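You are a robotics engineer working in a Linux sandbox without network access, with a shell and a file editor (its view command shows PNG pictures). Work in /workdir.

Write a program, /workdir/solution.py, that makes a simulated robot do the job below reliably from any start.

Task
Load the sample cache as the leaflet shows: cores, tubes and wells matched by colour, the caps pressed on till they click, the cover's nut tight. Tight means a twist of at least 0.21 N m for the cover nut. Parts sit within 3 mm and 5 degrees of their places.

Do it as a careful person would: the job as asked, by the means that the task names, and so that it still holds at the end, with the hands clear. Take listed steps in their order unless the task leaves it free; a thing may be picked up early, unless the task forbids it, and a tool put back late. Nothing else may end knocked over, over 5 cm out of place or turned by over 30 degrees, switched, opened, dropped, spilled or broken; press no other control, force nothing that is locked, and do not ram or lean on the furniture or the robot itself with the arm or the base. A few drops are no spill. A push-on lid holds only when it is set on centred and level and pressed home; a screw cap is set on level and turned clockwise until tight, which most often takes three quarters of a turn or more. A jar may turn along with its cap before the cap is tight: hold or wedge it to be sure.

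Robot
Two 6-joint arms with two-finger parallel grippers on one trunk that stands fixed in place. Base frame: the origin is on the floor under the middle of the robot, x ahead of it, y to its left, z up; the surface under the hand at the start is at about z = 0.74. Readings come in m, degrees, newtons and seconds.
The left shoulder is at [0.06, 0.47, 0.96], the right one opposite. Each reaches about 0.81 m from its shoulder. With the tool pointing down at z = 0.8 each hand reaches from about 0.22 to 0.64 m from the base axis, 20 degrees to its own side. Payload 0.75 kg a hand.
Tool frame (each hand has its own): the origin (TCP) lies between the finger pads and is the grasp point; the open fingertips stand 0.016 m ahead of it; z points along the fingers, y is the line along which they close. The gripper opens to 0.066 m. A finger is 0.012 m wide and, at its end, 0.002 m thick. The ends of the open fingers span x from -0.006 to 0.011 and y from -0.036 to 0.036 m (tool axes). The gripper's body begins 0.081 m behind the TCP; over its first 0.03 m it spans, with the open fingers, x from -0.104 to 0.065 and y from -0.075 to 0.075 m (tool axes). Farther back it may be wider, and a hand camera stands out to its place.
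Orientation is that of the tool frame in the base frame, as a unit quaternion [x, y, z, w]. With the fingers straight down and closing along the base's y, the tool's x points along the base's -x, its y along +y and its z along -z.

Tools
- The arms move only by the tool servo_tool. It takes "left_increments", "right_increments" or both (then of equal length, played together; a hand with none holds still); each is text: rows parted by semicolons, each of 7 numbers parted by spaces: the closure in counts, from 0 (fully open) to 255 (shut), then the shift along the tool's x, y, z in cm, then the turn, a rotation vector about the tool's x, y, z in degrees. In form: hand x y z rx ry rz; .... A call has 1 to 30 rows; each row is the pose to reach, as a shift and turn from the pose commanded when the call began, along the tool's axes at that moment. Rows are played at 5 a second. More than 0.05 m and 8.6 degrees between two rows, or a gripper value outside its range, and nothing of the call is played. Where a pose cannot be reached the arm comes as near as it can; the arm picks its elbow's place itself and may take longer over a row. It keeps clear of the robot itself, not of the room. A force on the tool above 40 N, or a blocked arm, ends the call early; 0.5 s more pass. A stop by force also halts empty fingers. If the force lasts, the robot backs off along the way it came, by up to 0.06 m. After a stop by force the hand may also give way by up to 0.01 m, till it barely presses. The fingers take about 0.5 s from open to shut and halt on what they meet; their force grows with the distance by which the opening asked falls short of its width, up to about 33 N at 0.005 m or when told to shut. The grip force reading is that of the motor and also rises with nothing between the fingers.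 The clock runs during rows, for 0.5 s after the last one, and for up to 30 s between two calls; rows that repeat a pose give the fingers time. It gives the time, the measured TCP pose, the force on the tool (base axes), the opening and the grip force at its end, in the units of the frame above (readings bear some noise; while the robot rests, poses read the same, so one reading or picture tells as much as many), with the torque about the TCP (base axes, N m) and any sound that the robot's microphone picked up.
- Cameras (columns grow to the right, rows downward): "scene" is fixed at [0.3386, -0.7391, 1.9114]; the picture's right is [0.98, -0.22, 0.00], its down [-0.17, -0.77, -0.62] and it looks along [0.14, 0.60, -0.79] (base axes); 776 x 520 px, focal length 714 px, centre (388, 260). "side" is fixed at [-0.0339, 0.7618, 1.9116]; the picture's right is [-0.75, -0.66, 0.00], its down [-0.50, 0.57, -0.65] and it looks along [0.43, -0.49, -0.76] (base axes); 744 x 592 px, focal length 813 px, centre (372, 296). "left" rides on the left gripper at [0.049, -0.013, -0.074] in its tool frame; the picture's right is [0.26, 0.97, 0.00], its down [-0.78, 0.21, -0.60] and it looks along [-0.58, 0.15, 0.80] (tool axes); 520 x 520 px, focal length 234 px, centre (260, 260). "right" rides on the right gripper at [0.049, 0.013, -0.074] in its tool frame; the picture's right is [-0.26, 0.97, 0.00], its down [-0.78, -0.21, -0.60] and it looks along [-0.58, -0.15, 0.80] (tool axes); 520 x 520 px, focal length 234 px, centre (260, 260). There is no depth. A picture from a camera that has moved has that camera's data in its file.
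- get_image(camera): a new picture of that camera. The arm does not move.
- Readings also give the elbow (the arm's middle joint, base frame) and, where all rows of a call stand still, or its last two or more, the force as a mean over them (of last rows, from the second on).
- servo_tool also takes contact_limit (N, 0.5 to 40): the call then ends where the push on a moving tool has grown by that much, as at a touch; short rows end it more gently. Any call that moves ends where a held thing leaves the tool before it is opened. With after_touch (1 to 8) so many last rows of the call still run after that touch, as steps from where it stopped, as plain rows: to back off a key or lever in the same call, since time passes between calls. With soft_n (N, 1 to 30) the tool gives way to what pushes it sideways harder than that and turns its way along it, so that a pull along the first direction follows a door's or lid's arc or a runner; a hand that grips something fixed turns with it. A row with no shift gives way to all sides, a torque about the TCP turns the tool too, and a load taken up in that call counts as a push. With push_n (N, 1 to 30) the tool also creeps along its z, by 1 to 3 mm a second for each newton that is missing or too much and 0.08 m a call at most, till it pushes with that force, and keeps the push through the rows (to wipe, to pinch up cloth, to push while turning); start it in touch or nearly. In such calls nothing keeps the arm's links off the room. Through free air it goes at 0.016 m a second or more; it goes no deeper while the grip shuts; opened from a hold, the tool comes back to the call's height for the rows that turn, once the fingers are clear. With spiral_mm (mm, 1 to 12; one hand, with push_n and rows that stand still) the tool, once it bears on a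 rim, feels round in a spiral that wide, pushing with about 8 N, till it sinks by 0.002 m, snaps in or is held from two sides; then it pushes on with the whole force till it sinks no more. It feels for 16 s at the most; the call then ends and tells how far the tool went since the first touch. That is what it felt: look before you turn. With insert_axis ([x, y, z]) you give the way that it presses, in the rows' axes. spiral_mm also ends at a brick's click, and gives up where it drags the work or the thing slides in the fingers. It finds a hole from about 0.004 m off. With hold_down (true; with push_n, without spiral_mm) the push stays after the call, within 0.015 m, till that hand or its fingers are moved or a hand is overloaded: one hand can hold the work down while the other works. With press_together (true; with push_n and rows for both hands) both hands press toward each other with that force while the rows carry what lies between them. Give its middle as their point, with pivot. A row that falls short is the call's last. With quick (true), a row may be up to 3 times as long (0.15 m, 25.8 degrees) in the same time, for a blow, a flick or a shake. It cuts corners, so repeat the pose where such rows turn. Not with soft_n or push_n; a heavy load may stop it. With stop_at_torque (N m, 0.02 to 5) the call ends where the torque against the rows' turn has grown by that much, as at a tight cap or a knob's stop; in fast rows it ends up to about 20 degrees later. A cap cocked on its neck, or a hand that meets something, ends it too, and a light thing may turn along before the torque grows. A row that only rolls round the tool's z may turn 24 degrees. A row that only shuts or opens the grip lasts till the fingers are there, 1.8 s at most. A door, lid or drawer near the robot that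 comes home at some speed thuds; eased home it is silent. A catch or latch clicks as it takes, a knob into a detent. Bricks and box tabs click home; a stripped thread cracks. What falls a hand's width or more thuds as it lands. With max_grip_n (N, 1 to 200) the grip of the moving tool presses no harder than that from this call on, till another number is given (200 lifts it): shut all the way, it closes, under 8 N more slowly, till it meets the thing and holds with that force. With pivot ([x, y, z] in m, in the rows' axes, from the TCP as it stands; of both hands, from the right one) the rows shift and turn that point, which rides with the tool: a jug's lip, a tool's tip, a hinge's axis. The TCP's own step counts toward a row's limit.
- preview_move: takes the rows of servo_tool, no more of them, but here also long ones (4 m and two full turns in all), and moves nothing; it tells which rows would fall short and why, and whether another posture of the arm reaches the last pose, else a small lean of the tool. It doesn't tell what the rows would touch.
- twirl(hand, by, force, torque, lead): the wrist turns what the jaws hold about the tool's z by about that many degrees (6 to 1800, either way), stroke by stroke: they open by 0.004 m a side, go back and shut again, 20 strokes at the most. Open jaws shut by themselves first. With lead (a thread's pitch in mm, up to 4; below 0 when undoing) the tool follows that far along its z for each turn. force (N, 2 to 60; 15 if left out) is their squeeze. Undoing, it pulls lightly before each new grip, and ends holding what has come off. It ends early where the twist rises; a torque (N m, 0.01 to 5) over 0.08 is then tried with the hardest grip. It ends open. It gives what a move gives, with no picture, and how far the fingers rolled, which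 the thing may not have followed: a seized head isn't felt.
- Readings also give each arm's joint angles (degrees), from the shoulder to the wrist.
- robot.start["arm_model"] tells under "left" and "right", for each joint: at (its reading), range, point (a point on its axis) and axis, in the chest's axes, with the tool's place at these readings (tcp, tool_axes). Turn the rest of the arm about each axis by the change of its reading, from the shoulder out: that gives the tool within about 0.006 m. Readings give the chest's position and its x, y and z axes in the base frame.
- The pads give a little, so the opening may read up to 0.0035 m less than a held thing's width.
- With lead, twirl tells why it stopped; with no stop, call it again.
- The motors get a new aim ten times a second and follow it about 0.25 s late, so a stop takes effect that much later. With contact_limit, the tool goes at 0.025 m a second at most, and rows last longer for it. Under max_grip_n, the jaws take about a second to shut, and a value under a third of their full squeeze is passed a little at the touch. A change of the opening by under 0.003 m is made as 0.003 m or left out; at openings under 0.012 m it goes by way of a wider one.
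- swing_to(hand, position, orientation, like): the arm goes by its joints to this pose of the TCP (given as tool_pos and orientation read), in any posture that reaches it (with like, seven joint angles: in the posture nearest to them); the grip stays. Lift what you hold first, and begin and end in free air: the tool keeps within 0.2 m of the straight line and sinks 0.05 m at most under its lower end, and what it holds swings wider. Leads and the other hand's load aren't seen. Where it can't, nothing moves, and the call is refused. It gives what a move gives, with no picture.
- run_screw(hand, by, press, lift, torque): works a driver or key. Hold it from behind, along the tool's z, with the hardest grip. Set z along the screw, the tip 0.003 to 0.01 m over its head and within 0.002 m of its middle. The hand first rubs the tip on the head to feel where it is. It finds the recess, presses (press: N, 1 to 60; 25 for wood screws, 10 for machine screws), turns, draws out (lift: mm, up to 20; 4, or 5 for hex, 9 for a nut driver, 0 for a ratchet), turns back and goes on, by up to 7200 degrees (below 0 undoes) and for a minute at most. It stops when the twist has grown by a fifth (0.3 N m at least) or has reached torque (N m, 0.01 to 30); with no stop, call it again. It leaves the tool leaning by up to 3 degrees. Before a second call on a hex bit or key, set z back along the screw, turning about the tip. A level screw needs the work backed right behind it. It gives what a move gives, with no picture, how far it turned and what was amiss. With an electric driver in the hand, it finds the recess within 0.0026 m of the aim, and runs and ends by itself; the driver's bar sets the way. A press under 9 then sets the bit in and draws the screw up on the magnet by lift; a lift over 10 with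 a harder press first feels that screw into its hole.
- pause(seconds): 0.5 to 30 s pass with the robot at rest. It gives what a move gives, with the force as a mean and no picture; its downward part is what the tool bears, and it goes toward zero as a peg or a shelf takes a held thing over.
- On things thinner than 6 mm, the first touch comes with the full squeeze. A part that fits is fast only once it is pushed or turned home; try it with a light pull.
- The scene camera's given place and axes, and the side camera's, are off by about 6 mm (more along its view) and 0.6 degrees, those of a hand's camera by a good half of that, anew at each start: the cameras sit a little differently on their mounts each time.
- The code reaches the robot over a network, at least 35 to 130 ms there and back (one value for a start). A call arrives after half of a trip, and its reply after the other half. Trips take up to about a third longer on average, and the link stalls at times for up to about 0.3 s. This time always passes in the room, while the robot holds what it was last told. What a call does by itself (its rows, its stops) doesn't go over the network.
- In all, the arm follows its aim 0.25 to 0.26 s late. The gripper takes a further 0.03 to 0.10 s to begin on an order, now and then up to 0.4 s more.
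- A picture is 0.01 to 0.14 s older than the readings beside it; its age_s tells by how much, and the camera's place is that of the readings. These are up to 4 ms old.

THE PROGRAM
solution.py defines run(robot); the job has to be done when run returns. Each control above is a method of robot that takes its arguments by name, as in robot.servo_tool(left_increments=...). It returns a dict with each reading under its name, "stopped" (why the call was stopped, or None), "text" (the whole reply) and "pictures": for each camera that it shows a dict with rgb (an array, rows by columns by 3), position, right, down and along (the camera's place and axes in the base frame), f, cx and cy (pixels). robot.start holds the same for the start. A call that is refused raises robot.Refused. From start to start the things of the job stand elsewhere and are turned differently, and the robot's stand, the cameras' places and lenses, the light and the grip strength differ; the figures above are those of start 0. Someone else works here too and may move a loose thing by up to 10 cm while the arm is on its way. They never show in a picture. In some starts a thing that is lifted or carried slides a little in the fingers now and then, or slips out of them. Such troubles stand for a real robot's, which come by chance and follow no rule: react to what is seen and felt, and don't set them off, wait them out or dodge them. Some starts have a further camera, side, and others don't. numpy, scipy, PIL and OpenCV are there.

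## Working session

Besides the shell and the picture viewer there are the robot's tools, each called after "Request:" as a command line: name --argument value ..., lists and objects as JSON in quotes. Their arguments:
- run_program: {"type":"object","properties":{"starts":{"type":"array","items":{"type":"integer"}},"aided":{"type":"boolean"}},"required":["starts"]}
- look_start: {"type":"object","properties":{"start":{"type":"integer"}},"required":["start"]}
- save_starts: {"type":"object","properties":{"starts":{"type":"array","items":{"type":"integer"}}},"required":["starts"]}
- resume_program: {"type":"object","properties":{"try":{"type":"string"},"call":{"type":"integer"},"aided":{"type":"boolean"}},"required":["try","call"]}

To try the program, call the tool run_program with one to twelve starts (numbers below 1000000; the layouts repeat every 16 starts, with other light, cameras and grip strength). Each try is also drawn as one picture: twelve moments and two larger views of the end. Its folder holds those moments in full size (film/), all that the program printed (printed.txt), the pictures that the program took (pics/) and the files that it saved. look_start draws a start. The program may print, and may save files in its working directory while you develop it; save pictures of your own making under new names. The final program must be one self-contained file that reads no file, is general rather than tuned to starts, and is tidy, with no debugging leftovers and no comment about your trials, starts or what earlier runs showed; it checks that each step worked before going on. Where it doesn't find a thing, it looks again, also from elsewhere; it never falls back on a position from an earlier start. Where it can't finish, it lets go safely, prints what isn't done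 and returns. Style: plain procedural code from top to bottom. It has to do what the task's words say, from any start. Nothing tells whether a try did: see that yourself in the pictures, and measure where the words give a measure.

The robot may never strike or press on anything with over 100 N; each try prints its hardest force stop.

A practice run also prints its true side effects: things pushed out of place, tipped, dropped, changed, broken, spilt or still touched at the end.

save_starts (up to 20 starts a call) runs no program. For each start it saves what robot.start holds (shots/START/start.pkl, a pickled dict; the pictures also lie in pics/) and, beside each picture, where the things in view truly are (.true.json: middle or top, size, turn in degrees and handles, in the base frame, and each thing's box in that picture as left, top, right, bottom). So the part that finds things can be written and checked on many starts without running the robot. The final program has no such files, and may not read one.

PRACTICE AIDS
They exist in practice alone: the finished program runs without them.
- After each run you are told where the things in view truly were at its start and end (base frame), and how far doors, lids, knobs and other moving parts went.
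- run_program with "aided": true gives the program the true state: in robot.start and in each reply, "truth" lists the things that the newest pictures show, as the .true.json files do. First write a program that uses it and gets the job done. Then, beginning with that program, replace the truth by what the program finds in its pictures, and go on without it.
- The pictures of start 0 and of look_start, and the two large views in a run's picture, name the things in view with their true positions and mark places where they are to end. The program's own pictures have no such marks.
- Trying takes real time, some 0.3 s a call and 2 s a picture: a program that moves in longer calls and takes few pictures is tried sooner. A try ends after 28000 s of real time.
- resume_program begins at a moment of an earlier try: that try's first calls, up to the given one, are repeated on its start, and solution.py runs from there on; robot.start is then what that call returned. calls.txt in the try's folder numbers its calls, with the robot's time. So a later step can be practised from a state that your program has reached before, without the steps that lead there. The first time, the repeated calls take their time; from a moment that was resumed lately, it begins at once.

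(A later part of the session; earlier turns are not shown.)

```bash
cd /workdir; mkdir -p dev v; cat > dev/util.py <<'EOF'
import pickle, json, glob, os, numpy as np, cv2
def load(s):
    return pickle.load(open(f'/workdir/shots/{s}/start.pkl','rb'))
def truth(s):
    out={}
    for f in sorted(glob.glob(f'/workdir/shots/{s}/pics/*.true.json')):
        for t in json.load(open(f))['things']:
            out.setdefault((t['name'],tuple(t['centre'])),t)
    return list(out.values())
def save(name,rgb):
    cv2.imwrite('/workdir/v/'+name,cv2.cvtColor(rgb,cv2.COLOR_RGB2BGR))
def up(rgb,k): return cv2.resize(rgb,None,fx=k,fy=k,interpolation=cv2.INTER_CUBIC)
EOF
python3 - <<'EOF'
import sys; sys.path.insert(0,'dev')
from util import *
for s in range(16):
    st=load(s)
    print('== ',s, list(st['pictures']), st['left_tool_pos'], st['right_tool_pos'], st['chest position'], st['arm_model']['left']['point'][1])
    for c in ('scene','side'):
        if c in st['pictures']:
            p=st['pictures'][c]; print('   ',c,p['position'],p['f'],p['rgb'].shape)
    for t in sorted(truth(s),key=lambda t:t['name']):
        print('   ',t['name'],t['centre'],t.get('size'),t.get('yaw'),t.get('tilt'),t.get('foot_top_z'))
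EOF
```

```text
==  0 ['scene', 'right', 'left', 'side'] [0.3918, 0.3024, 1.0297] [0.3473, -0.0585, 1.0037] [0.0001, -0.0002, 0.9599] [0.06, 0.47, 0.0]
    scene [ 0.3386 -0.7391  1.9114] 714.3 (520, 776, 3)
    side [-0.0339  0.7618  1.9116] 813.3 (592, 744, 3)
    black basalt core [0.525, 0.335, 0.777] [0.012, 0.012, 0.058] 90.0 0 [0.748, 0.806]
    black tube [0.598, 0.466, 0.759] [0.02, 0.02, 0.07] -54.0 73 [0.738, 0.78]
    blue t-shirt [0.54, 0.562, 0.767] None None None None
    brass spacer [0.602, 0.069, 0.77] [0.016, 0.016, 0.061] 2.0 0 [0.74, 0.801]
    cache base [0.534, 0.162, 0.803] [0.108, 0.108, 0.125] -10.0 0 [0.74, 0.865]
    cache cover [0.616, -0.122, 0.756] [0.1, 0.1, 0.017] 1.0 0 [0.748, 0.765]
    cap board [0.558, -0.055, 0.753] [0.23, 0.19, 0.026] -90.0 0 [0.74, 0.766]
    core holder [0.558, 0.335, 0.752] [0.18, 0.13, 0.024] -90.0 0 [0.74, 0.764]
    cover nut [0.445, -0.151, 0.748] [0.033, 0.031, 0.016] -85.0 0 [0.74, 0.756]
    green olivine core [0.525, 0.39, 0.777] [0.012, 0.012, 0.058] 90.0 0 [0.748, 0.806]
    green tube [0.591, 0.28, 0.783] [0.02, 0.02, 0.07] 90.0 0 [0.748, 0.818]
    red sandstone core [0.525, 0.28, 0.777] [0.012, 0.012, 0.058] 90.0 0 [0.748, 0.806]
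    red tube [0.635, 0.356, 0.775] [0.02, 0.02, 0.07] 93.0 0 [0.74, 0.81]
    seal cap [0.473, 0.037, 0.76] [0.024, 0.024, 0.024] -137.0 0 [0.748, 0.772]
    seal cap [0.51, -0.032, 0.76] [0.024, 0.024, 0.024] -177.0 0 [0.748, 0.772]
    seal cap [0.466, -0.075, 0.76] [0.024, 0.024, 0.024] 107.0 0 [0.748, 0.772]
==  1 ['scene', 'right', 'left', 'side'] [0.3474, 0.2319, 0.9873] [0.3324, -0.1181, 1.0477] [0.0001, -0.0001, 0.9601] [0.06, 0.47, 0.0]
    scene [ 0.2669 -0.7808  1.4821] 701.8 (520, 776, 3)
    side [0.6797 0.4703 1.6477] 684.9 (592, 744, 3)
    black basalt core [0.498, 0.242, 0.777] [0.012, 0.012, 0.058] 83.0 0 [0.748, 0.806]
    black tube [0.571, 0.288, 0.783] [0.02, 0.02, 0.07] 83.0 0 [0.748, 0.818]
    blue t-shirt [0.54, 0.461, 0.769] None None None None
    brass spacer [0.624, -0.118, 0.778] [0.016, 0.016, 0.061] -70.0 0 [0.748, 0.809]
    cache base [0.531, 0.057, 0.803] [0.108, 0.108, 0.125] 107.0 0 [0.74, 0.865]
    cache cover [0.646, -0.231, 0.756] [0.1, 0.1, 0.017] 2.0 9 [0.739, 0.773]
    cap board [0.554, -0.153, 0.753] [0.23, 0.19, 0.026] -95.0 0 [0.74, 0.766]
    core holder [0.531, 0.238, 0.752] [0.18, 0.13, 0.024] -97.0 0 [0.74, 0.764]
    cover nut [0.523, -0.276, 0.752] [0.033, 0.031, 0.016] -2.0 27 [0.737, 0.766]
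    green olivine core [0.505, 0.296, 0.777] [0.012, 0.012, 0.058] 83.0 0 [0.748, 0.806]
    green tube [0.557, 0.179, 0.783] [0.02, 0.02, 0.07] 83.0 0 [0.748, 0.818]
    red sandstone core [0.492, 0.187, 0.777] [0.012, 0.012, 0.058] 83.0 0 [0.748, 0.806]
    red tube [0.564, 0.234, 0.783] [0.02, 0.02, 0.07] 83.0 0 [0.748, 0.818]
    seal cap [0.56, -0.076, 0.76] [0.024, 0.024, 0.024] 102.0 0 [0.748, 0.772]
    seal cap [0.497, -0.108, 0.76] [0.024, 0.024, 0.024] 19.0 0 [0.748, 0.772]
    seal cap [0.476, -0.176, 0.76] [0.024, 0.024, 0.024] -58.0 0 [0.748, 0.772]
==  2 ['scene', 'right', 'left', 'side'] [0.3114, 0.1678, 1.0578] [0.3456, -0.0701, 1.0342] [-0.0, 0.0001, 0.9601] [0.06, 0.47, 0.0]
    scene [ 0.3789 -0.8139  1.3593] 671.8 (520, 776, 3)
    side [0.267  0.752  1.3591] 797.4 (592, 744, 3)
    black basalt core [0.518, 0.278, 0.777] [0.012, 0.012, 0.058] 92.0 0 [0.748, 0.806]
    black tube [0.636, 0.318, 0.775] [0.02, 0.02, 0.07] 102.0 0 [0.74, 0.81]
    blue t-shirt [0.526, -0.377, 0.768] None None None None
    brass spacer [0.585, -0.046, 0.778] [0.016, 0.016, 0.061] 105.0 0 [0.748, 0.809]
    cache base [0.538, 0.102, 0.803] [0.108, 0.108, 0.125] 98.0 0 [0.74, 0.865]
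    cache cover [0.632, -0.15, 0.756] [0.1, 0.1, 0.017] -143.0 0 [0.748, 0.765]
    cap board [0.573, -0.108, 0.753] [0.23, 0.19, 0.026] -87.0 0 [0.74, 0.766]
    core holder [0.551, 0.28, 0.752] [0.18, 0.13, 0.024] -88.0 0 [0.74, 0.764]
    cover nut [0.524, -0.184, 0.756] [0.033, 0.031, 0.016] 66.0 0 [0.748, 0.764]
    green olivine core [0.516, 0.333, 0.777] [0.012, 0.012, 0.058] 92.0 0 [0.748, 0.806]
    green tube [0.659, 0.236, 0.75] [0.02, 0.02, 0.07] -91.0 90 [0.736, 0.764]
    red sandstone core [0.52, 0.223, 0.777] [0.012, 0.012, 0.058] 92.0 0 [0.748, 0.806]
    red tube [0.584, 0.281, 0.783] [0.02, 0.02, 0.07] 92.0 0 [0.748, 0.818]
    seal cap [0.451, -0.045, 0.752] [0.024, 0.024, 0.024] 87.0 89 [0.736, 0.767]
    seal cap [0.482, -0.109, 0.76] [0.024, 0.024, 0.024] -31.0 0 [0.748, 0.772]
    seal cap [0.449, -0.147, 0.752] [0.024, 0.024, 0.024] 122.0 0 [0.74, 0.764]
==  3 ['scene', 'right', 'left', 'side'] [0.3981, 0.2769, 1.0359] [0.3475, -0.0572, 0.9615] [-0.0001, -0.0002, 0.9599] [0.06, 0.47, 0.0]
    scene [ 0.3179 -0.542   1.5835] 658.6 (520, 776, 3)
    side [0.6114 0.646  1.5831] 736.2 (592, 744, 3)
    black basalt core [0.501, 0.328, 0.777] [0.012, 0.012, 0.058] 89.0 0 [0.748, 0.806]
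    black tube [0.568, 0.382, 0.783] [0.02, 0.02, 0.07] 89.0 0 [0.748, 0.818]
    blue t-shirt [0.526, -0.327, 0.768] None None None None
    brass spacer [0.645, -0.037, 0.778] [0.016, 0.016, 0.061] -80.0 0 [0.748, 0.809]
    cache base [0.524, 0.144, 0.803] [0.108, 0.108, 0.125] -89.0 0 [0.74, 0.865]
    cache cover [0.636, -0.128, 0.756] [0.1, 0.1, 0.017] -90.0 0 [0.748, 0.765]
    cap board [0.559, -0.079, 0.753] [0.23, 0.19, 0.026] -90.0 0 [0.74, 0.766]
    core holder [0.534, 0.328, 0.752] [0.18, 0.13, 0.024] -91.0 0 [0.74, 0.764]
    cover nut [0.547, -0.166, 0.756] [0.033, 0.031, 0.016] -68.0 0 [0.748, 0.764]
    green olivine core [0.502, 0.383, 0.777] [0.012, 0.012, 0.058] 89.0 0 [0.748, 0.806]
    green tube [0.566, 0.272, 0.783] [0.02, 0.02, 0.07] 89.0 0 [0.748, 0.818]
    red sandstone core [0.5, 0.273, 0.777] [0.012, 0.012, 0.058] 89.0 0 [0.748, 0.806]
    red tube [0.628, 0.331, 0.775] [0.02, 0.02, 0.07] -175.0 0 [0.74, 0.81]
    seal cap [0.439, 0.014, 0.752] [0.024, 0.024, 0.024] 86.0 89 [0.735, 0.769]
    seal cap [0.509, -0.077, 0.76] [0.024, 0.024, 0.024] -86.0 0 [0.748, 0.772]
    seal cap [0.467, -0.096, 0.76] [0.024, 0.024, 0.024] -170.0 0 [0.748, 0.772]
==  4 ['scene', 'right', 'left', 'side'] [0.3419, 0.2397, 1.0903] [0.2786, -0.0711, 1.0613] [0.0002, -0.0001, 0.96] [0.06, 0.47, 0.0]
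    scene [-0.0208 -0.8405  1.7539] 714.3 (520, 776, 3)
    side [ 0.6628 -0.8615  1.8611] 778.9 (592, 744, 3)
    black basalt core [0.512, 0.245, 0.777] [0.012, 0.012, 0.058] 92.0 0 [0.748, 0.806]
    black tube [0.576, 0.302, 0.783] [0.02, 0.02, 0.07] 92.0 0 [0.748, 0.818]
    blue t-shirt [0.54, 0.46, 0.769] None None None None
    brass spacer [0.666, -0.05, 0.77] [0.016, 0.016, 0.061] 150.0 0 [0.74, 0.801]
    cache base [0.588, 0.054, 0.803] [0.108, 0.108, 0.125] 174.0 0 [0.74, 0.865]
    cache cover [0.587, -0.225, 0.756] [0.1, 0.1, 0.017] 78.0 0 [0.748, 0.765]
    cap board [0.558, -0.155, 0.753] [0.23, 0.19, 0.026] -90.0 0 [0.74, 0.766]
    core holder [0.545, 0.246, 0.752] [0.18, 0.13, 0.024] -88.0 0 [0.74, 0.764]
    cover nut [0.493, -0.245, 0.756] [0.033, 0.031, 0.016] 90.0 0 [0.748, 0.764]
    green olivine core [0.51, 0.3, 0.777] [0.012, 0.012, 0.058] 92.0 0 [0.748, 0.806]
    green tube [0.58, 0.192, 0.783] [0.02, 0.02, 0.07] 92.0 0 [0.748, 0.818]
    red sandstone core [0.514, 0.19, 0.777] [0.012, 0.012, 0.058] 92.0 0 [0.748, 0.806]
    red tube [0.634, 0.306, 0.775] [0.02, 0.02, 0.07] -64.0 0 [0.74, 0.81]
    seal cap [0.534, -0.087, 0.76] [0.024, 0.024, 0.024] -5.0 0 [0.748, 0.772]
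    seal cap [0.487, -0.102, 0.76] [0.024, 0.024, 0.024] 103.0 0 [0.748, 0.772]
    seal cap [0.482, -0.174, 0.76] [0.024, 0.024, 0.024] -105.0 0 [0.748, 0.772]
==  5 ['scene', 'right', 'left', 'side'] [0.3246, 0.14, 1.0565] [0.2661, -0.1113, 1.0701] [0.0, 0.0, 0.9602] [0.06, 0.47, 0.0]
    scene [ 0.2486 -0.6466  1.5913] 687.1 (520, 776, 3)
    side [0.1661 0.7514 1.3866] 793.5 (592, 744, 3)
    black basalt core [0.518, 0.236, 0.777] [0.012, 0.012, 0.058] 92.0 0 [0.748, 0.806]
    black tube [0.59, 0.366, 0.76] [0.02, 0.02, 0.07] 26.0 72 [0.736, 0.784]
    brass spacer [0.45, -0.073, 0.77] [0.016, 0.016, 0.061] -173.0 0 [0.74, 0.801]
    cache base [0.582, 0.048, 0.803] [0.108, 0.108, 0.125] 107.0 0 [0.74, 0.865]
    cache cover [0.64, -0.227, 0.756] [0.1, 0.1, 0.017] 76.0 0 [0.748, 0.765]
    cap board [0.57, -0.161, 0.753] [0.23, 0.19, 0.026] -87.0 0 [0.74, 0.766]
    core holder [0.551, 0.237, 0.752] [0.18, 0.13, 0.024] -88.0 0 [0.74, 0.764]
    cover nut [0.468, -0.272, 0.75] [0.033, 0.031, 0.016] 22.0 14 [0.737, 0.763]
    green olivine core [0.517, 0.291, 0.777] [0.012, 0.012, 0.058] 92.0 0 [0.748, 0.806]
    green tube [0.586, 0.183, 0.783] [0.02, 0.02, 0.07] 92.0 0 [0.748, 0.818]
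    red sandstone core [0.52, 0.181, 0.777] [0.012, 0.012, 0.058] 92.0 0 [0.748, 0.806]
    red tube [0.584, 0.238, 0.783] [0.02, 0.02, 0.07] 92.0 0 [0.748, 0.818]
    seal cap [0.503, -0.112, 0.76] [0.024, 0.024, 0.024] -71.0 0 [0.748, 0.772]
    seal cap [0.449, -0.167, 0.752] [0.024, 0.024, 0.024] 3.0 0 [0.74, 0.764]
    seal cap [0.507, -0.194, 0.76] [0.024, 0.024, 0.024] 93.0 0 [0.748, 0.772]
==  6 ['scene', 'right', 'left', 'side'] [0.3715, 0.2455, 1.0389] [0.3362, -0.1046, 1.0091] [0.0001, -0.0, 0.9599] [0.06, 0.47, 0.0]
    scene [ 0.2624 -0.7268  1.5532] 665.6 (520, 776, 3)
    side [0.7309 0.7006 1.9152] 813.3 (592, 744, 3)
    black basalt core [0.521, 0.228, 0.777] [0.012, 0.012, 0.058] 90.0 0 [0.748, 0.806]
    black tube [0.658, 0.31, 0.75] [0.02, 0.02, 0.07] 91.0 91 [0.739, 0.76]
    blue t-shirt [0.54, 0.461, 0.769] None None None None
    brass spacer [0.548, -0.051, 0.778] [0.016, 0.016, 0.061] 8.0 0 [0.748, 0.809]
    cache base [0.598, 0.048, 0.803] [0.108, 0.108, 0.125] -81.0 0 [0.74, 0.865]
    cache cover [0.603, -0.22, 0.756] [0.1, 0.1, 0.017] 10.0 0 [0.748, 0.765]
    cap board [0.566, -0.152, 0.753] [0.23, 0.19, 0.026] -86.0 0 [0.74, 0.766]
    core holder [0.554, 0.228, 0.752] [0.18, 0.13, 0.024] -90.0 0 [0.74, 0.764]
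    cover nut [0.508, -0.246, 0.756] [0.033, 0.031, 0.016] 94.0 0 [0.748, 0.764]
    green olivine core [0.521, 0.283, 0.777] [0.012, 0.012, 0.058] 90.0 0 [0.748, 0.806]
    green tube [0.638, 0.217, 0.775] [0.02, 0.02, 0.07] 60.0 0 [0.74, 0.81]
    red sandstone core [0.521, 0.173, 0.777] [0.012, 0.012, 0.058] 90.0 0 [0.748, 0.806]
    red tube [0.587, 0.228, 0.783] [0.02, 0.02, 0.07] 90.0 0 [0.748, 0.818]
    seal cap [0.465, -0.019, 0.752] [0.024, 0.024, 0.024] 13.0 89 [0.735, 0.769]
    seal cap [0.511, -0.109, 0.76] [0.024, 0.024, 0.024] -150.0 0 [0.748, 0.772]
    seal cap [0.448, -0.192, 0.752] [0.024, 0.024, 0.024] 105.0 88 [0.739, 0.764]
==  7 ['scene', 'right', 'left', 'side'] [0.3887, 0.2292, 1.0023] [0.3537, -0.6826, 1.0347] [0.0001, 0.0, 0.9599] [0.06, 0.47, 0.0]
    scene [-0.1137 -0.9117  1.8745] 714.3 (520, 776, 3)
    side [0.6564 0.4915 1.6255] 674.5 (592, 744, 3)
    black basalt core [0.506, 0.241, 0.777] [0.012, 0.012, 0.058] 84.0 0 [0.748, 0.806]
    black tube [0.61, 0.321, 0.783] [0.02, 0.02, 0.07] -156.0 0 [0.748, 0.818]
    blue t-shirt [0.54, 0.46, 0.769] None None None None
    blue t-shirt [0.526, -0.427, 0.768] None None None None
    brass spacer [0.628, -0.068, 0.778] [0.016, 0.016, 0.061] -116.0 0 [0.748, 0.809]
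    cache base [0.59, 0.069, 0.803] [0.108, 0.108, 0.125] -89.0 0 [0.74, 0.865]
    cache cover [0.592, -0.222, 0.756] [0.1, 0.1, 0.017] -69.0 0 [0.748, 0.765]
    core holder [0.539, 0.238, 0.752] [0.18, 0.13, 0.024] -96.0 0 [0.74, 0.764]
    cover nut [0.493, -0.245, 0.756] [0.033, 0.031, 0.016] 90.0 0 [0.748, 0.764]
    green olivine core [0.512, 0.296, 0.777] [0.012, 0.012, 0.058] 84.0 0 [0.748, 0.806]
    green tube [0.567, 0.18, 0.783] [0.02, 0.02, 0.07] 84.0 0 [0.748, 0.818]
    red sandstone core [0.501, 0.186, 0.777] [0.012, 0.012, 0.058] 84.0 0 [0.748, 0.806]
    red tube [0.572, 0.235, 0.783] [0.02, 0.02, 0.07] 84.0 0 [0.748, 0.818]
    seal cap [0.453, -0.027, 0.752] [0.024, 0.024, 0.024] 87.0 0 [0.74, 0.764]
    seal cap [0.503, -0.104, 0.76] [0.024, 0.024, 0.024] -176.0 0 [0.748, 0.772]
    seal cap [0.481, -0.171, 0.76] [0.024, 0.024, 0.024] -143.0 0 [0.748, 0.772]
==  8 ['scene', 'right', 'left', 'side'] [0.3019, 0.1848, 1.0773] [0.3335, -0.1135, 0.9934] [-0.0, 0.0001, 0.96] [0.06, 0.47, 0.0]
    scene [ 0.2149 -0.5161  1.6411] 672.8 (520, 776, 3)
    side [-0.0223 -0.8981  2.2413] 813.3 (592, 744, 3)
    black basalt core [0.519, 0.227, 0.777] [0.012, 0.012, 0.058] 91.0 0 [0.748, 0.806]
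    black tube [0.584, 0.283, 0.783] [0.02, 0.02, 0.07] 91.0 0 [0.748, 0.818]
    blue t-shirt [0.526, -0.427, 0.768] None None None None
    brass spacer [0.488, -0.008, 0.747] [0.016, 0.016, 0.061] -168.0 90 [0.737, 0.758]
    cache base [0.604, 0.066, 0.803] [0.108, 0.108, 0.125] -89.0 0 [0.74, 0.865]
    cache cover [0.639, -0.195, 0.756] [0.1, 0.1, 0.017] 168.0 0 [0.748, 0.765]
    cap board [0.558, -0.155, 0.753] [0.23, 0.19, 0.026] -90.0 0 [0.74, 0.766]
    core holder [0.552, 0.227, 0.752] [0.18, 0.13, 0.024] -89.0 0 [0.74, 0.764]
    cover nut [0.539, -0.215, 0.756] [0.033, 0.031, 0.016] -57.0 0 [0.748, 0.764]
    green olivine core [0.518, 0.282, 0.777] [0.012, 0.012, 0.058] 91.0 0 [0.748, 0.806]
    green tube [0.585, 0.173, 0.783] [0.02, 0.02, 0.07] 91.0 0 [0.748, 0.818]
    red sandstone core [0.519, 0.172, 0.777] [0.012, 0.012, 0.058] 91.0 0 [0.748, 0.806]
    red tube [0.632, 0.208, 0.775] [0.02, 0.02, 0.07] 4.0 0 [0.74, 0.81]
    seal cap [0.513, -0.084, 0.76] [0.024, 0.024, 0.024] -55.0 0 [0.748, 0.772]
    seal cap [0.508, -0.147, 0.76] [0.024, 0.024, 0.024] 89.0 0 [0.748, 0.772]
    seal cap [0.434, -0.161, 0.752] [0.024, 0.024, 0.024] -100.0 89 [0.735, 0.768]
==  9 ['scene', 'right', 'left', 'side'] [0.348, 0.6878, 0.9788] [0.3472, -0.2323, 1.0367] [0.0, -0.0, 0.9598] [0.06, 0.47, 0.0]
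    scene [0.8249 0.7398 1.7651] 714.3 (520, 776, 3)
    side [-0.1448  0.8139  2.0263] 782.4 (592, 744, 3)
    black basalt core [0.514, 0.138, 0.777] [0.012, 0.012, 0.058] 81.0 0 [0.748, 0.806]
    black tube [0.577, 0.266, 0.759] [0.02, 0.02, 0.07] 117.0 73 [0.738, 0.78]
    blue motor lead [0.582, 0.825, 0.743] None None None None
    brass spacer [0.448, -0.161, 0.77] [0.016, 0.016, 0.061] 48.0 0 [0.74, 0.801]
    cache base [0.556, -0.06, 0.803] [0.108, 0.108, 0.125] -89.0 0 [0.74, 0.865]
    cache cover [0.612, -0.304, 0.756] [0.1, 0.1, 0.017] 90.0 0 [0.748, 0.765]
    cap board [0.577, -0.259, 0.753] [0.23, 0.19, 0.026] -90.0 0 [0.74, 0.766]
    cover nut [0.511, -0.348, 0.756] [0.033, 0.031, 0.016] 90.0 0 [0.748, 0.764]
    green motor lead [0.615, 0.825, 0.743] None None None None
    green olivine core [0.522, 0.193, 0.777] [0.012, 0.012, 0.058] 81.0 0 [0.748, 0.806]
    green tube [0.57, 0.074, 0.783] [0.02, 0.02, 0.07] 81.0 0 [0.748, 0.818]
    red sandstone core [0.505, 0.084, 0.777] [0.012, 0.012, 0.058] 81.0 0 [0.748, 0.806]
    red tube [0.579, 0.128, 0.783] [0.02, 0.02, 0.07] 81.0 0 [0.748, 0.818]
    seal cap [0.566, -0.191, 0.76] [0.024, 0.024, 0.024] -131.0 0 [0.748, 0.772]
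    seal cap [0.484, -0.242, 0.76] [0.024, 0.024, 0.024] 77.0 0 [0.748, 0.772]
    seal cap [0.512, -0.288, 0.76] [0.024, 0.024, 0.024] 90.0 0 [0.748, 0.772]
==  10 ['scene', 'right', 'left', 'side'] [0.3717, 0.1909, 1.0196] [0.3289, -0.1275, 1.034] [-0.0, 0.0001, 0.9598] [0.06, 0.47, 0.0]
    scene [ 0.5235 -0.6416  1.646 ] 496.9 (520, 776, 3)
    side [0.1299 0.6294 1.9203] 813.3 (592, 744, 3)
    black basalt core [0.509, 0.23, 0.777] [0.012, 0.012, 0.058] 96.0 0 [0.748, 0.806]
    black tube [0.569, 0.292, 0.783] [0.02, 0.02, 0.07] 96.0 0 [0.748, 0.818]
    blue t-shirt [0.54, 0.46, 0.769] None None None None
    brass spacer [0.449, -0.204, 0.77] [0.016, 0.016, 0.061] -49.0 0 [0.74, 0.801]
    cache base [0.582, 0.044, 0.803] [0.108, 0.108, 0.125] -93.0 0 [0.74, 0.865]
    cache cover [0.631, -0.21, 0.756] [0.1, 0.1, 0.017] -157.0 0 [0.748, 0.765]
    cap board [0.558, -0.155, 0.753] [0.23, 0.19, 0.026] -90.0 0 [0.74, 0.766]
    core holder [0.542, 0.233, 0.752] [0.18, 0.13, 0.024] -84.0 0 [0.74, 0.764]
    cover nut [0.452, -0.269, 0.75] [0.033, 0.031, 0.016] -91.0 16 [0.737, 0.763]
    green olivine core [0.503, 0.284, 0.777] [0.012, 0.012, 0.058] 96.0 0 [0.748, 0.806]
    green tube [0.581, 0.182, 0.783] [0.02, 0.02, 0.07] 96.0 0 [0.748, 0.818]
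    red sandstone core [0.515, 0.175, 0.777] [0.012, 0.012, 0.058] 96.0 0 [0.748, 0.806]
    red tube [0.575, 0.237, 0.783] [0.02, 0.02, 0.07] 96.0 0 [0.748, 0.818]
    seal cap [0.477, -0.017, 0.752] [0.024, 0.024, 0.024] -1.0 89 [0.735, 0.769]
    seal cap [0.549, -0.105, 0.76] [0.024, 0.024, 0.024] 10.0 0 [0.748, 0.772]
    seal cap [0.485, -0.125, 0.76] [0.024, 0.024, 0.024] 136.0 0 [0.748, 0.772]
==  11 ['scene', 'right', 'left', 'side'] [0.2992, 0.1881, 1.0799] [0.3829, -0.1629, 0.9633] [0.0, 0.0, 0.96] [0.06, 0.47, 0.0]
    scene [0.1898 0.671  1.5138] 644.9 (520, 776, 3)
    side [ 0.5346 -1.0493  1.728 ] 813.3 (592, 744, 3)
    black basalt core [0.534, 0.24, 0.777] [0.012, 0.012, 0.058] 93.0 0 [0.748, 0.806]
    black tube [0.575, 0.37, 0.76] [0.02, 0.02, 0.07] 178.0 71 [0.738, 0.783]
    blue t-shirt [0.526, -0.427, 0.768] None None None None
    brass spacer [0.544, -0.091, 0.778] [0.016, 0.016, 0.061] 85.0 0 [0.748, 0.809]
    cache base [0.554, 0.045, 0.803] [0.108, 0.108, 0.125] -97.0 0 [0.74, 0.865]
    cache cover [0.664, -0.199, 0.756] [0.1, 0.1, 0.017] -18.0 0 [0.748, 0.765]
    cap board [0.575, -0.178, 0.753] [0.23, 0.19, 0.026] -90.0 0 [0.74, 0.766]
    core holder [0.567, 0.242, 0.752] [0.18, 0.13, 0.024] -87.0 0 [0.74, 0.764]
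    cover nut [0.511, -0.269, 0.756] [0.033, 0.031, 0.016] 90.0 0 [0.748, 0.764]
    green olivine core [0.531, 0.295, 0.777] [0.012, 0.012, 0.058] 93.0 0 [0.748, 0.806]
    green tube [0.671, 0.187, 0.75] [0.02, 0.02, 0.07] -93.0 90 [0.738, 0.762]
    red sandstone core [0.537, 0.185, 0.777] [0.012, 0.012, 0.058] 93.0 0 [0.748, 0.806]
    red tube [0.6, 0.244, 0.783] [0.02, 0.02, 0.07] 93.0 0 [0.748, 0.818]
    seal cap [0.509, -0.099, 0.76] [0.024, 0.024, 0.024] 90.0 0 [0.748, 0.772]
    seal cap [0.51, -0.154, 0.76] [0.024, 0.024, 0.024] 90.0 0 [0.748, 0.772]
    seal cap [0.51, -0.209, 0.76] [0.024, 0.024, 0.024] 90.0 0 [0.748, 0.772]
==  12 ['scene', 'right', 'left', 'side'] [0.3367, 0.2473, 1.0766] [0.2736, -0.0923, 1.0773] [0.0001, -0.0001, 0.9601] [0.06, 0.47, 0.0]
    scene [ 0.2255 -0.7983  1.3741] 714.3 (520, 776, 3)
    side [0.158  0.6983 1.3738] 811.3 (592, 744, 3)
    black basalt core [0.518, 0.282, 0.777] [0.012, 0.012, 0.058] 84.0 0 [0.748, 0.806]
    black tube [0.659, 0.335, 0.75] [0.02, 0.02, 0.07] 84.0 90 [0.738, 0.761]
    brass spacer [0.593, -0.068, 0.778] [0.016, 0.016, 0.061] -32.0 0 [0.748, 0.809]
    cache base [0.508, 0.096, 0.803] [0.108, 0.108, 0.125] -86.0 0 [0.74, 0.865]
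    cache cover [0.665, -0.179, 0.756] [0.1, 0.1, 0.017] 89.0 0 [0.748, 0.765]
    core holder [0.551, 0.279, 0.752] [0.18, 0.13, 0.024] -96.0 0 [0.74, 0.764]
    cover nut [0.54, -0.218, 0.756] [0.033, 0.031, 0.016] -60.0 0 [0.748, 0.764]
    green olivine core [0.524, 0.337, 0.777] [0.012, 0.012, 0.058] 84.0 0 [0.748, 0.806]
    green tube [0.666, 0.271, 0.75] [0.02, 0.02, 0.07] 94.0 90 [0.736, 0.764]
    red sandstone core [0.513, 0.228, 0.777] [0.012, 0.012, 0.058] 84.0 0 [0.748, 0.806]
    red tube [0.584, 0.276, 0.783] [0.02, 0.02, 0.07] 84.0 0 [0.748, 0.818]
    seal cap [0.544, -0.036, 0.76] [0.024, 0.024, 0.024] 62.0 0 [0.748, 0.772]
    seal cap [0.453, -0.062, 0.752] [0.024, 0.024, 0.024] -53.0 0 [0.74, 0.764]
    seal cap [0.545, -0.114, 0.76] [0.024, 0.024, 0.024] 162.0 0 [0.748, 0.772]
==  13 ['scene', 'right', 'left', 'side'] [0.3666, 0.1989, 0.9841] [0.2666, -0.1109, 1.0712] [0.0001, 0.0001, 0.9601] [0.06, 0.47, 0.0]
    scene [ 0.3238 -0.6984  1.6066] 653.2 (520, 776, 3)
    side [0.6724 0.7705 1.4287] 672.9 (592, 744, 3)
    black basalt core [0.504, 0.239, 0.777] [0.012, 0.012, 0.058] 79.0 0 [0.748, 0.806]
    black tube [0.603, 0.355, 0.757] [0.02, 0.02, 0.07] -144.0 78 [0.738, 0.776]
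    blue t-shirt [0.54, 0.462, 0.768] None None None None
    brass spacer [0.593, -0.066, 0.778] [0.016, 0.016, 0.061] 64.0 0 [0.748, 0.809]
    cache base [0.562, 0.045, 0.803] [0.108, 0.108, 0.125] -87.0 0 [0.74, 0.865]
    cache cover [0.651, -0.19, 0.756] [0.1, 0.1, 0.017] 14.0 0 [0.748, 0.765]
    core holder [0.536, 0.233, 0.752] [0.18, 0.13, 0.024] -101.0 0 [0.74, 0.764]
    cover nut [0.502, -0.268, 0.756] [0.033, 0.031, 0.016] 90.0 0 [0.748, 0.764]
    green olivine core [0.514, 0.293, 0.777] [0.012, 0.012, 0.058] 79.0 0 [0.748, 0.806]
    green tube [0.558, 0.173, 0.783] [0.02, 0.02, 0.07] 79.0 0 [0.748, 0.818]
    red sandstone core [0.494, 0.185, 0.777] [0.012, 0.012, 0.058] 79.0 0 [0.748, 0.806]
    red tube [0.569, 0.227, 0.783] [0.02, 0.02, 0.07] 79.0 0 [0.748, 0.818]
    seal cap [0.474, -0.03, 0.752] [0.024, 0.024, 0.024] -94.0 0 [0.74, 0.764]
    seal cap [0.548, -0.125, 0.76] [0.024, 0.024, 0.024] 24.0 0 [0.748, 0.772]
    seal cap [0.481, -0.22, 0.76] [0.024, 0.024, 0.024] -117.0 0 [0.748, 0.772]
==  14 ['scene', 'right', 'left', 'side'] [0.4704, 0.3642, 0.993] [0.3467, -0.063, 0.991] [0.0, 0.0001, 0.96] [0.06, 0.47, 0.0]
    scene [ 0.3639 -0.549   1.625 ] 629.1 (520, 776, 3)
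    side [0.0041 0.8019 1.8461] 813.3 (592, 744, 3)
    black basalt core [0.496, 0.326, 0.777] [0.012, 0.012, 0.058] 100.0 0 [0.748, 0.806]
    black tube [0.635, 0.426, 0.775] [0.02, 0.02, 0.07] 83.0 0 [0.74, 0.81]
    blue t-shirt [0.54, 0.56, 0.769] None None None None
    brass spacer [0.592, 0.029, 0.778] [0.016, 0.016, 0.061] -96.0 0 [0.748, 0.809]
    cache base [0.528, 0.158, 0.803] [0.108, 0.108, 0.125] -93.0 0 [0.74, 0.865]
    cache cover [0.664, -0.13, 0.756] [0.1, 0.1, 0.017] -79.0 9 [0.738, 0.774]
    cap board [0.57, -0.053, 0.753] [0.23, 0.19, 0.026] -93.0 0 [0.74, 0.766]
    core holder [0.529, 0.332, 0.752] [0.18, 0.13, 0.024] -80.0 0 [0.74, 0.764]
    cover nut [0.5, -0.139, 0.756] [0.033, 0.031, 0.016] 87.0 0 [0.748, 0.764]
    green olivine core [0.487, 0.38, 0.777] [0.012, 0.012, 0.058] 100.0 0 [0.748, 0.806]
    green tube [0.571, 0.283, 0.783] [0.02, 0.02, 0.07] 100.0 0 [0.748, 0.818]
    red sandstone core [0.506, 0.272, 0.777] [0.012, 0.012, 0.058] 100.0 0 [0.748, 0.806]
    red tube [0.561, 0.337, 0.783] [0.02, 0.02, 0.07] 100.0 0 [0.748, 0.818]
    seal cap [0.553, -0.007, 0.76] [0.024, 0.024, 0.024] -85.0 0 [0.748, 0.772]
    seal cap [0.507, -0.024, 0.76] [0.024, 0.024, 0.024] 87.0 0 [0.748, 0.772]
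    seal cap [0.448, -0.125, 0.752] [0.024, 0.024, 0.024] -5.0 0 [0.74, 0.764]
==  15 ['scene', 'right', 'left', 'side'] [0.3668, 0.199, 1.0198] [0.2791, -0.0729, 1.0666] [0.0001, -0.0001, 0.9599] [0.06, 0.47, 0.0]
    scene [ 0.3247 -0.7591  1.4357] 682.9 (520, 776, 3)
    side [0.8162 0.4241 1.6396] 628.0 (592, 744, 3)
    black basalt core [0.513, 0.25, 0.777] [0.012, 0.012, 0.058] 89.0 0 [0.748, 0.806]
    black tube [0.655, 0.313, 0.75] [0.02, 0.02, 0.07] -99.0 90 [0.738, 0.762]
    blue t-shirt [0.54, 0.46, 0.769] None None None None
    brass spacer [0.603, -0.275, 0.747] [0.016, 0.016, 0.061] 3.0 90 [0.737, 0.758]
    cache base [0.58, 0.065, 0.803] [0.108, 0.108, 0.125] 97.0 0 [0.74, 0.865]
    cache cover [0.607, -0.126, 0.756] [0.1, 0.1, 0.017] -10.0 0 [0.748, 0.765]
    cap board [0.57, -0.13, 0.753] [0.23, 0.19, 0.026] -87.0 0 [0.74, 0.766]
    core holder [0.546, 0.249, 0.752] [0.18, 0.13, 0.024] -91.0 0 [0.74, 0.764]
    cover nut [0.478, -0.253, 0.753] [0.033, 0.031, 0.016] 165.0 34 [0.734, 0.772]
    green olivine core [0.514, 0.305, 0.777] [0.012, 0.012, 0.058] 89.0 0 [0.748, 0.806]
    green tube [0.578, 0.194, 0.783] [0.02, 0.02, 0.07] 89.0 0 [0.748, 0.818]
    red sandstone core [0.512, 0.195, 0.777] [0.012, 0.012, 0.058] 89.0 0 [0.748, 0.806]
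    red tube [0.579, 0.249, 0.783] [0.02, 0.02, 0.07] 89.0 0 [0.748, 0.818]
    seal cap [0.499, -0.035, 0.76] [0.024, 0.024, 0.024] 20.0 0 [0.748, 0.772]
    seal cap [0.451, -0.102, 0.752] [0.024, 0.024, 0.024] 100.0 89 [0.736, 0.767]
    seal cap [0.48, -0.16, 0.76] [0.024, 0.024, 0.024] -148.0 0 [0.748, 0.772]
```

```bash
cd /workdir; python3 - <<'EOF'
import sys; sys.path.insert(0,'dev')
from util import *
for g in range(4):
    ims=[]
    for s in range(g*4,g*4+4):
        st=load(s); im=st['pictures']['scene']['rgb'].copy()
        cv2.putText(im,str(s),(10,30),0,1,(255,255,0),2); ims.append(im)
    save(f'scenes{g}.png',np.vstack([np.hstack(ims[:2]),np.hstack(ims[2:])]))
EOF
```

```text
(no output)
```

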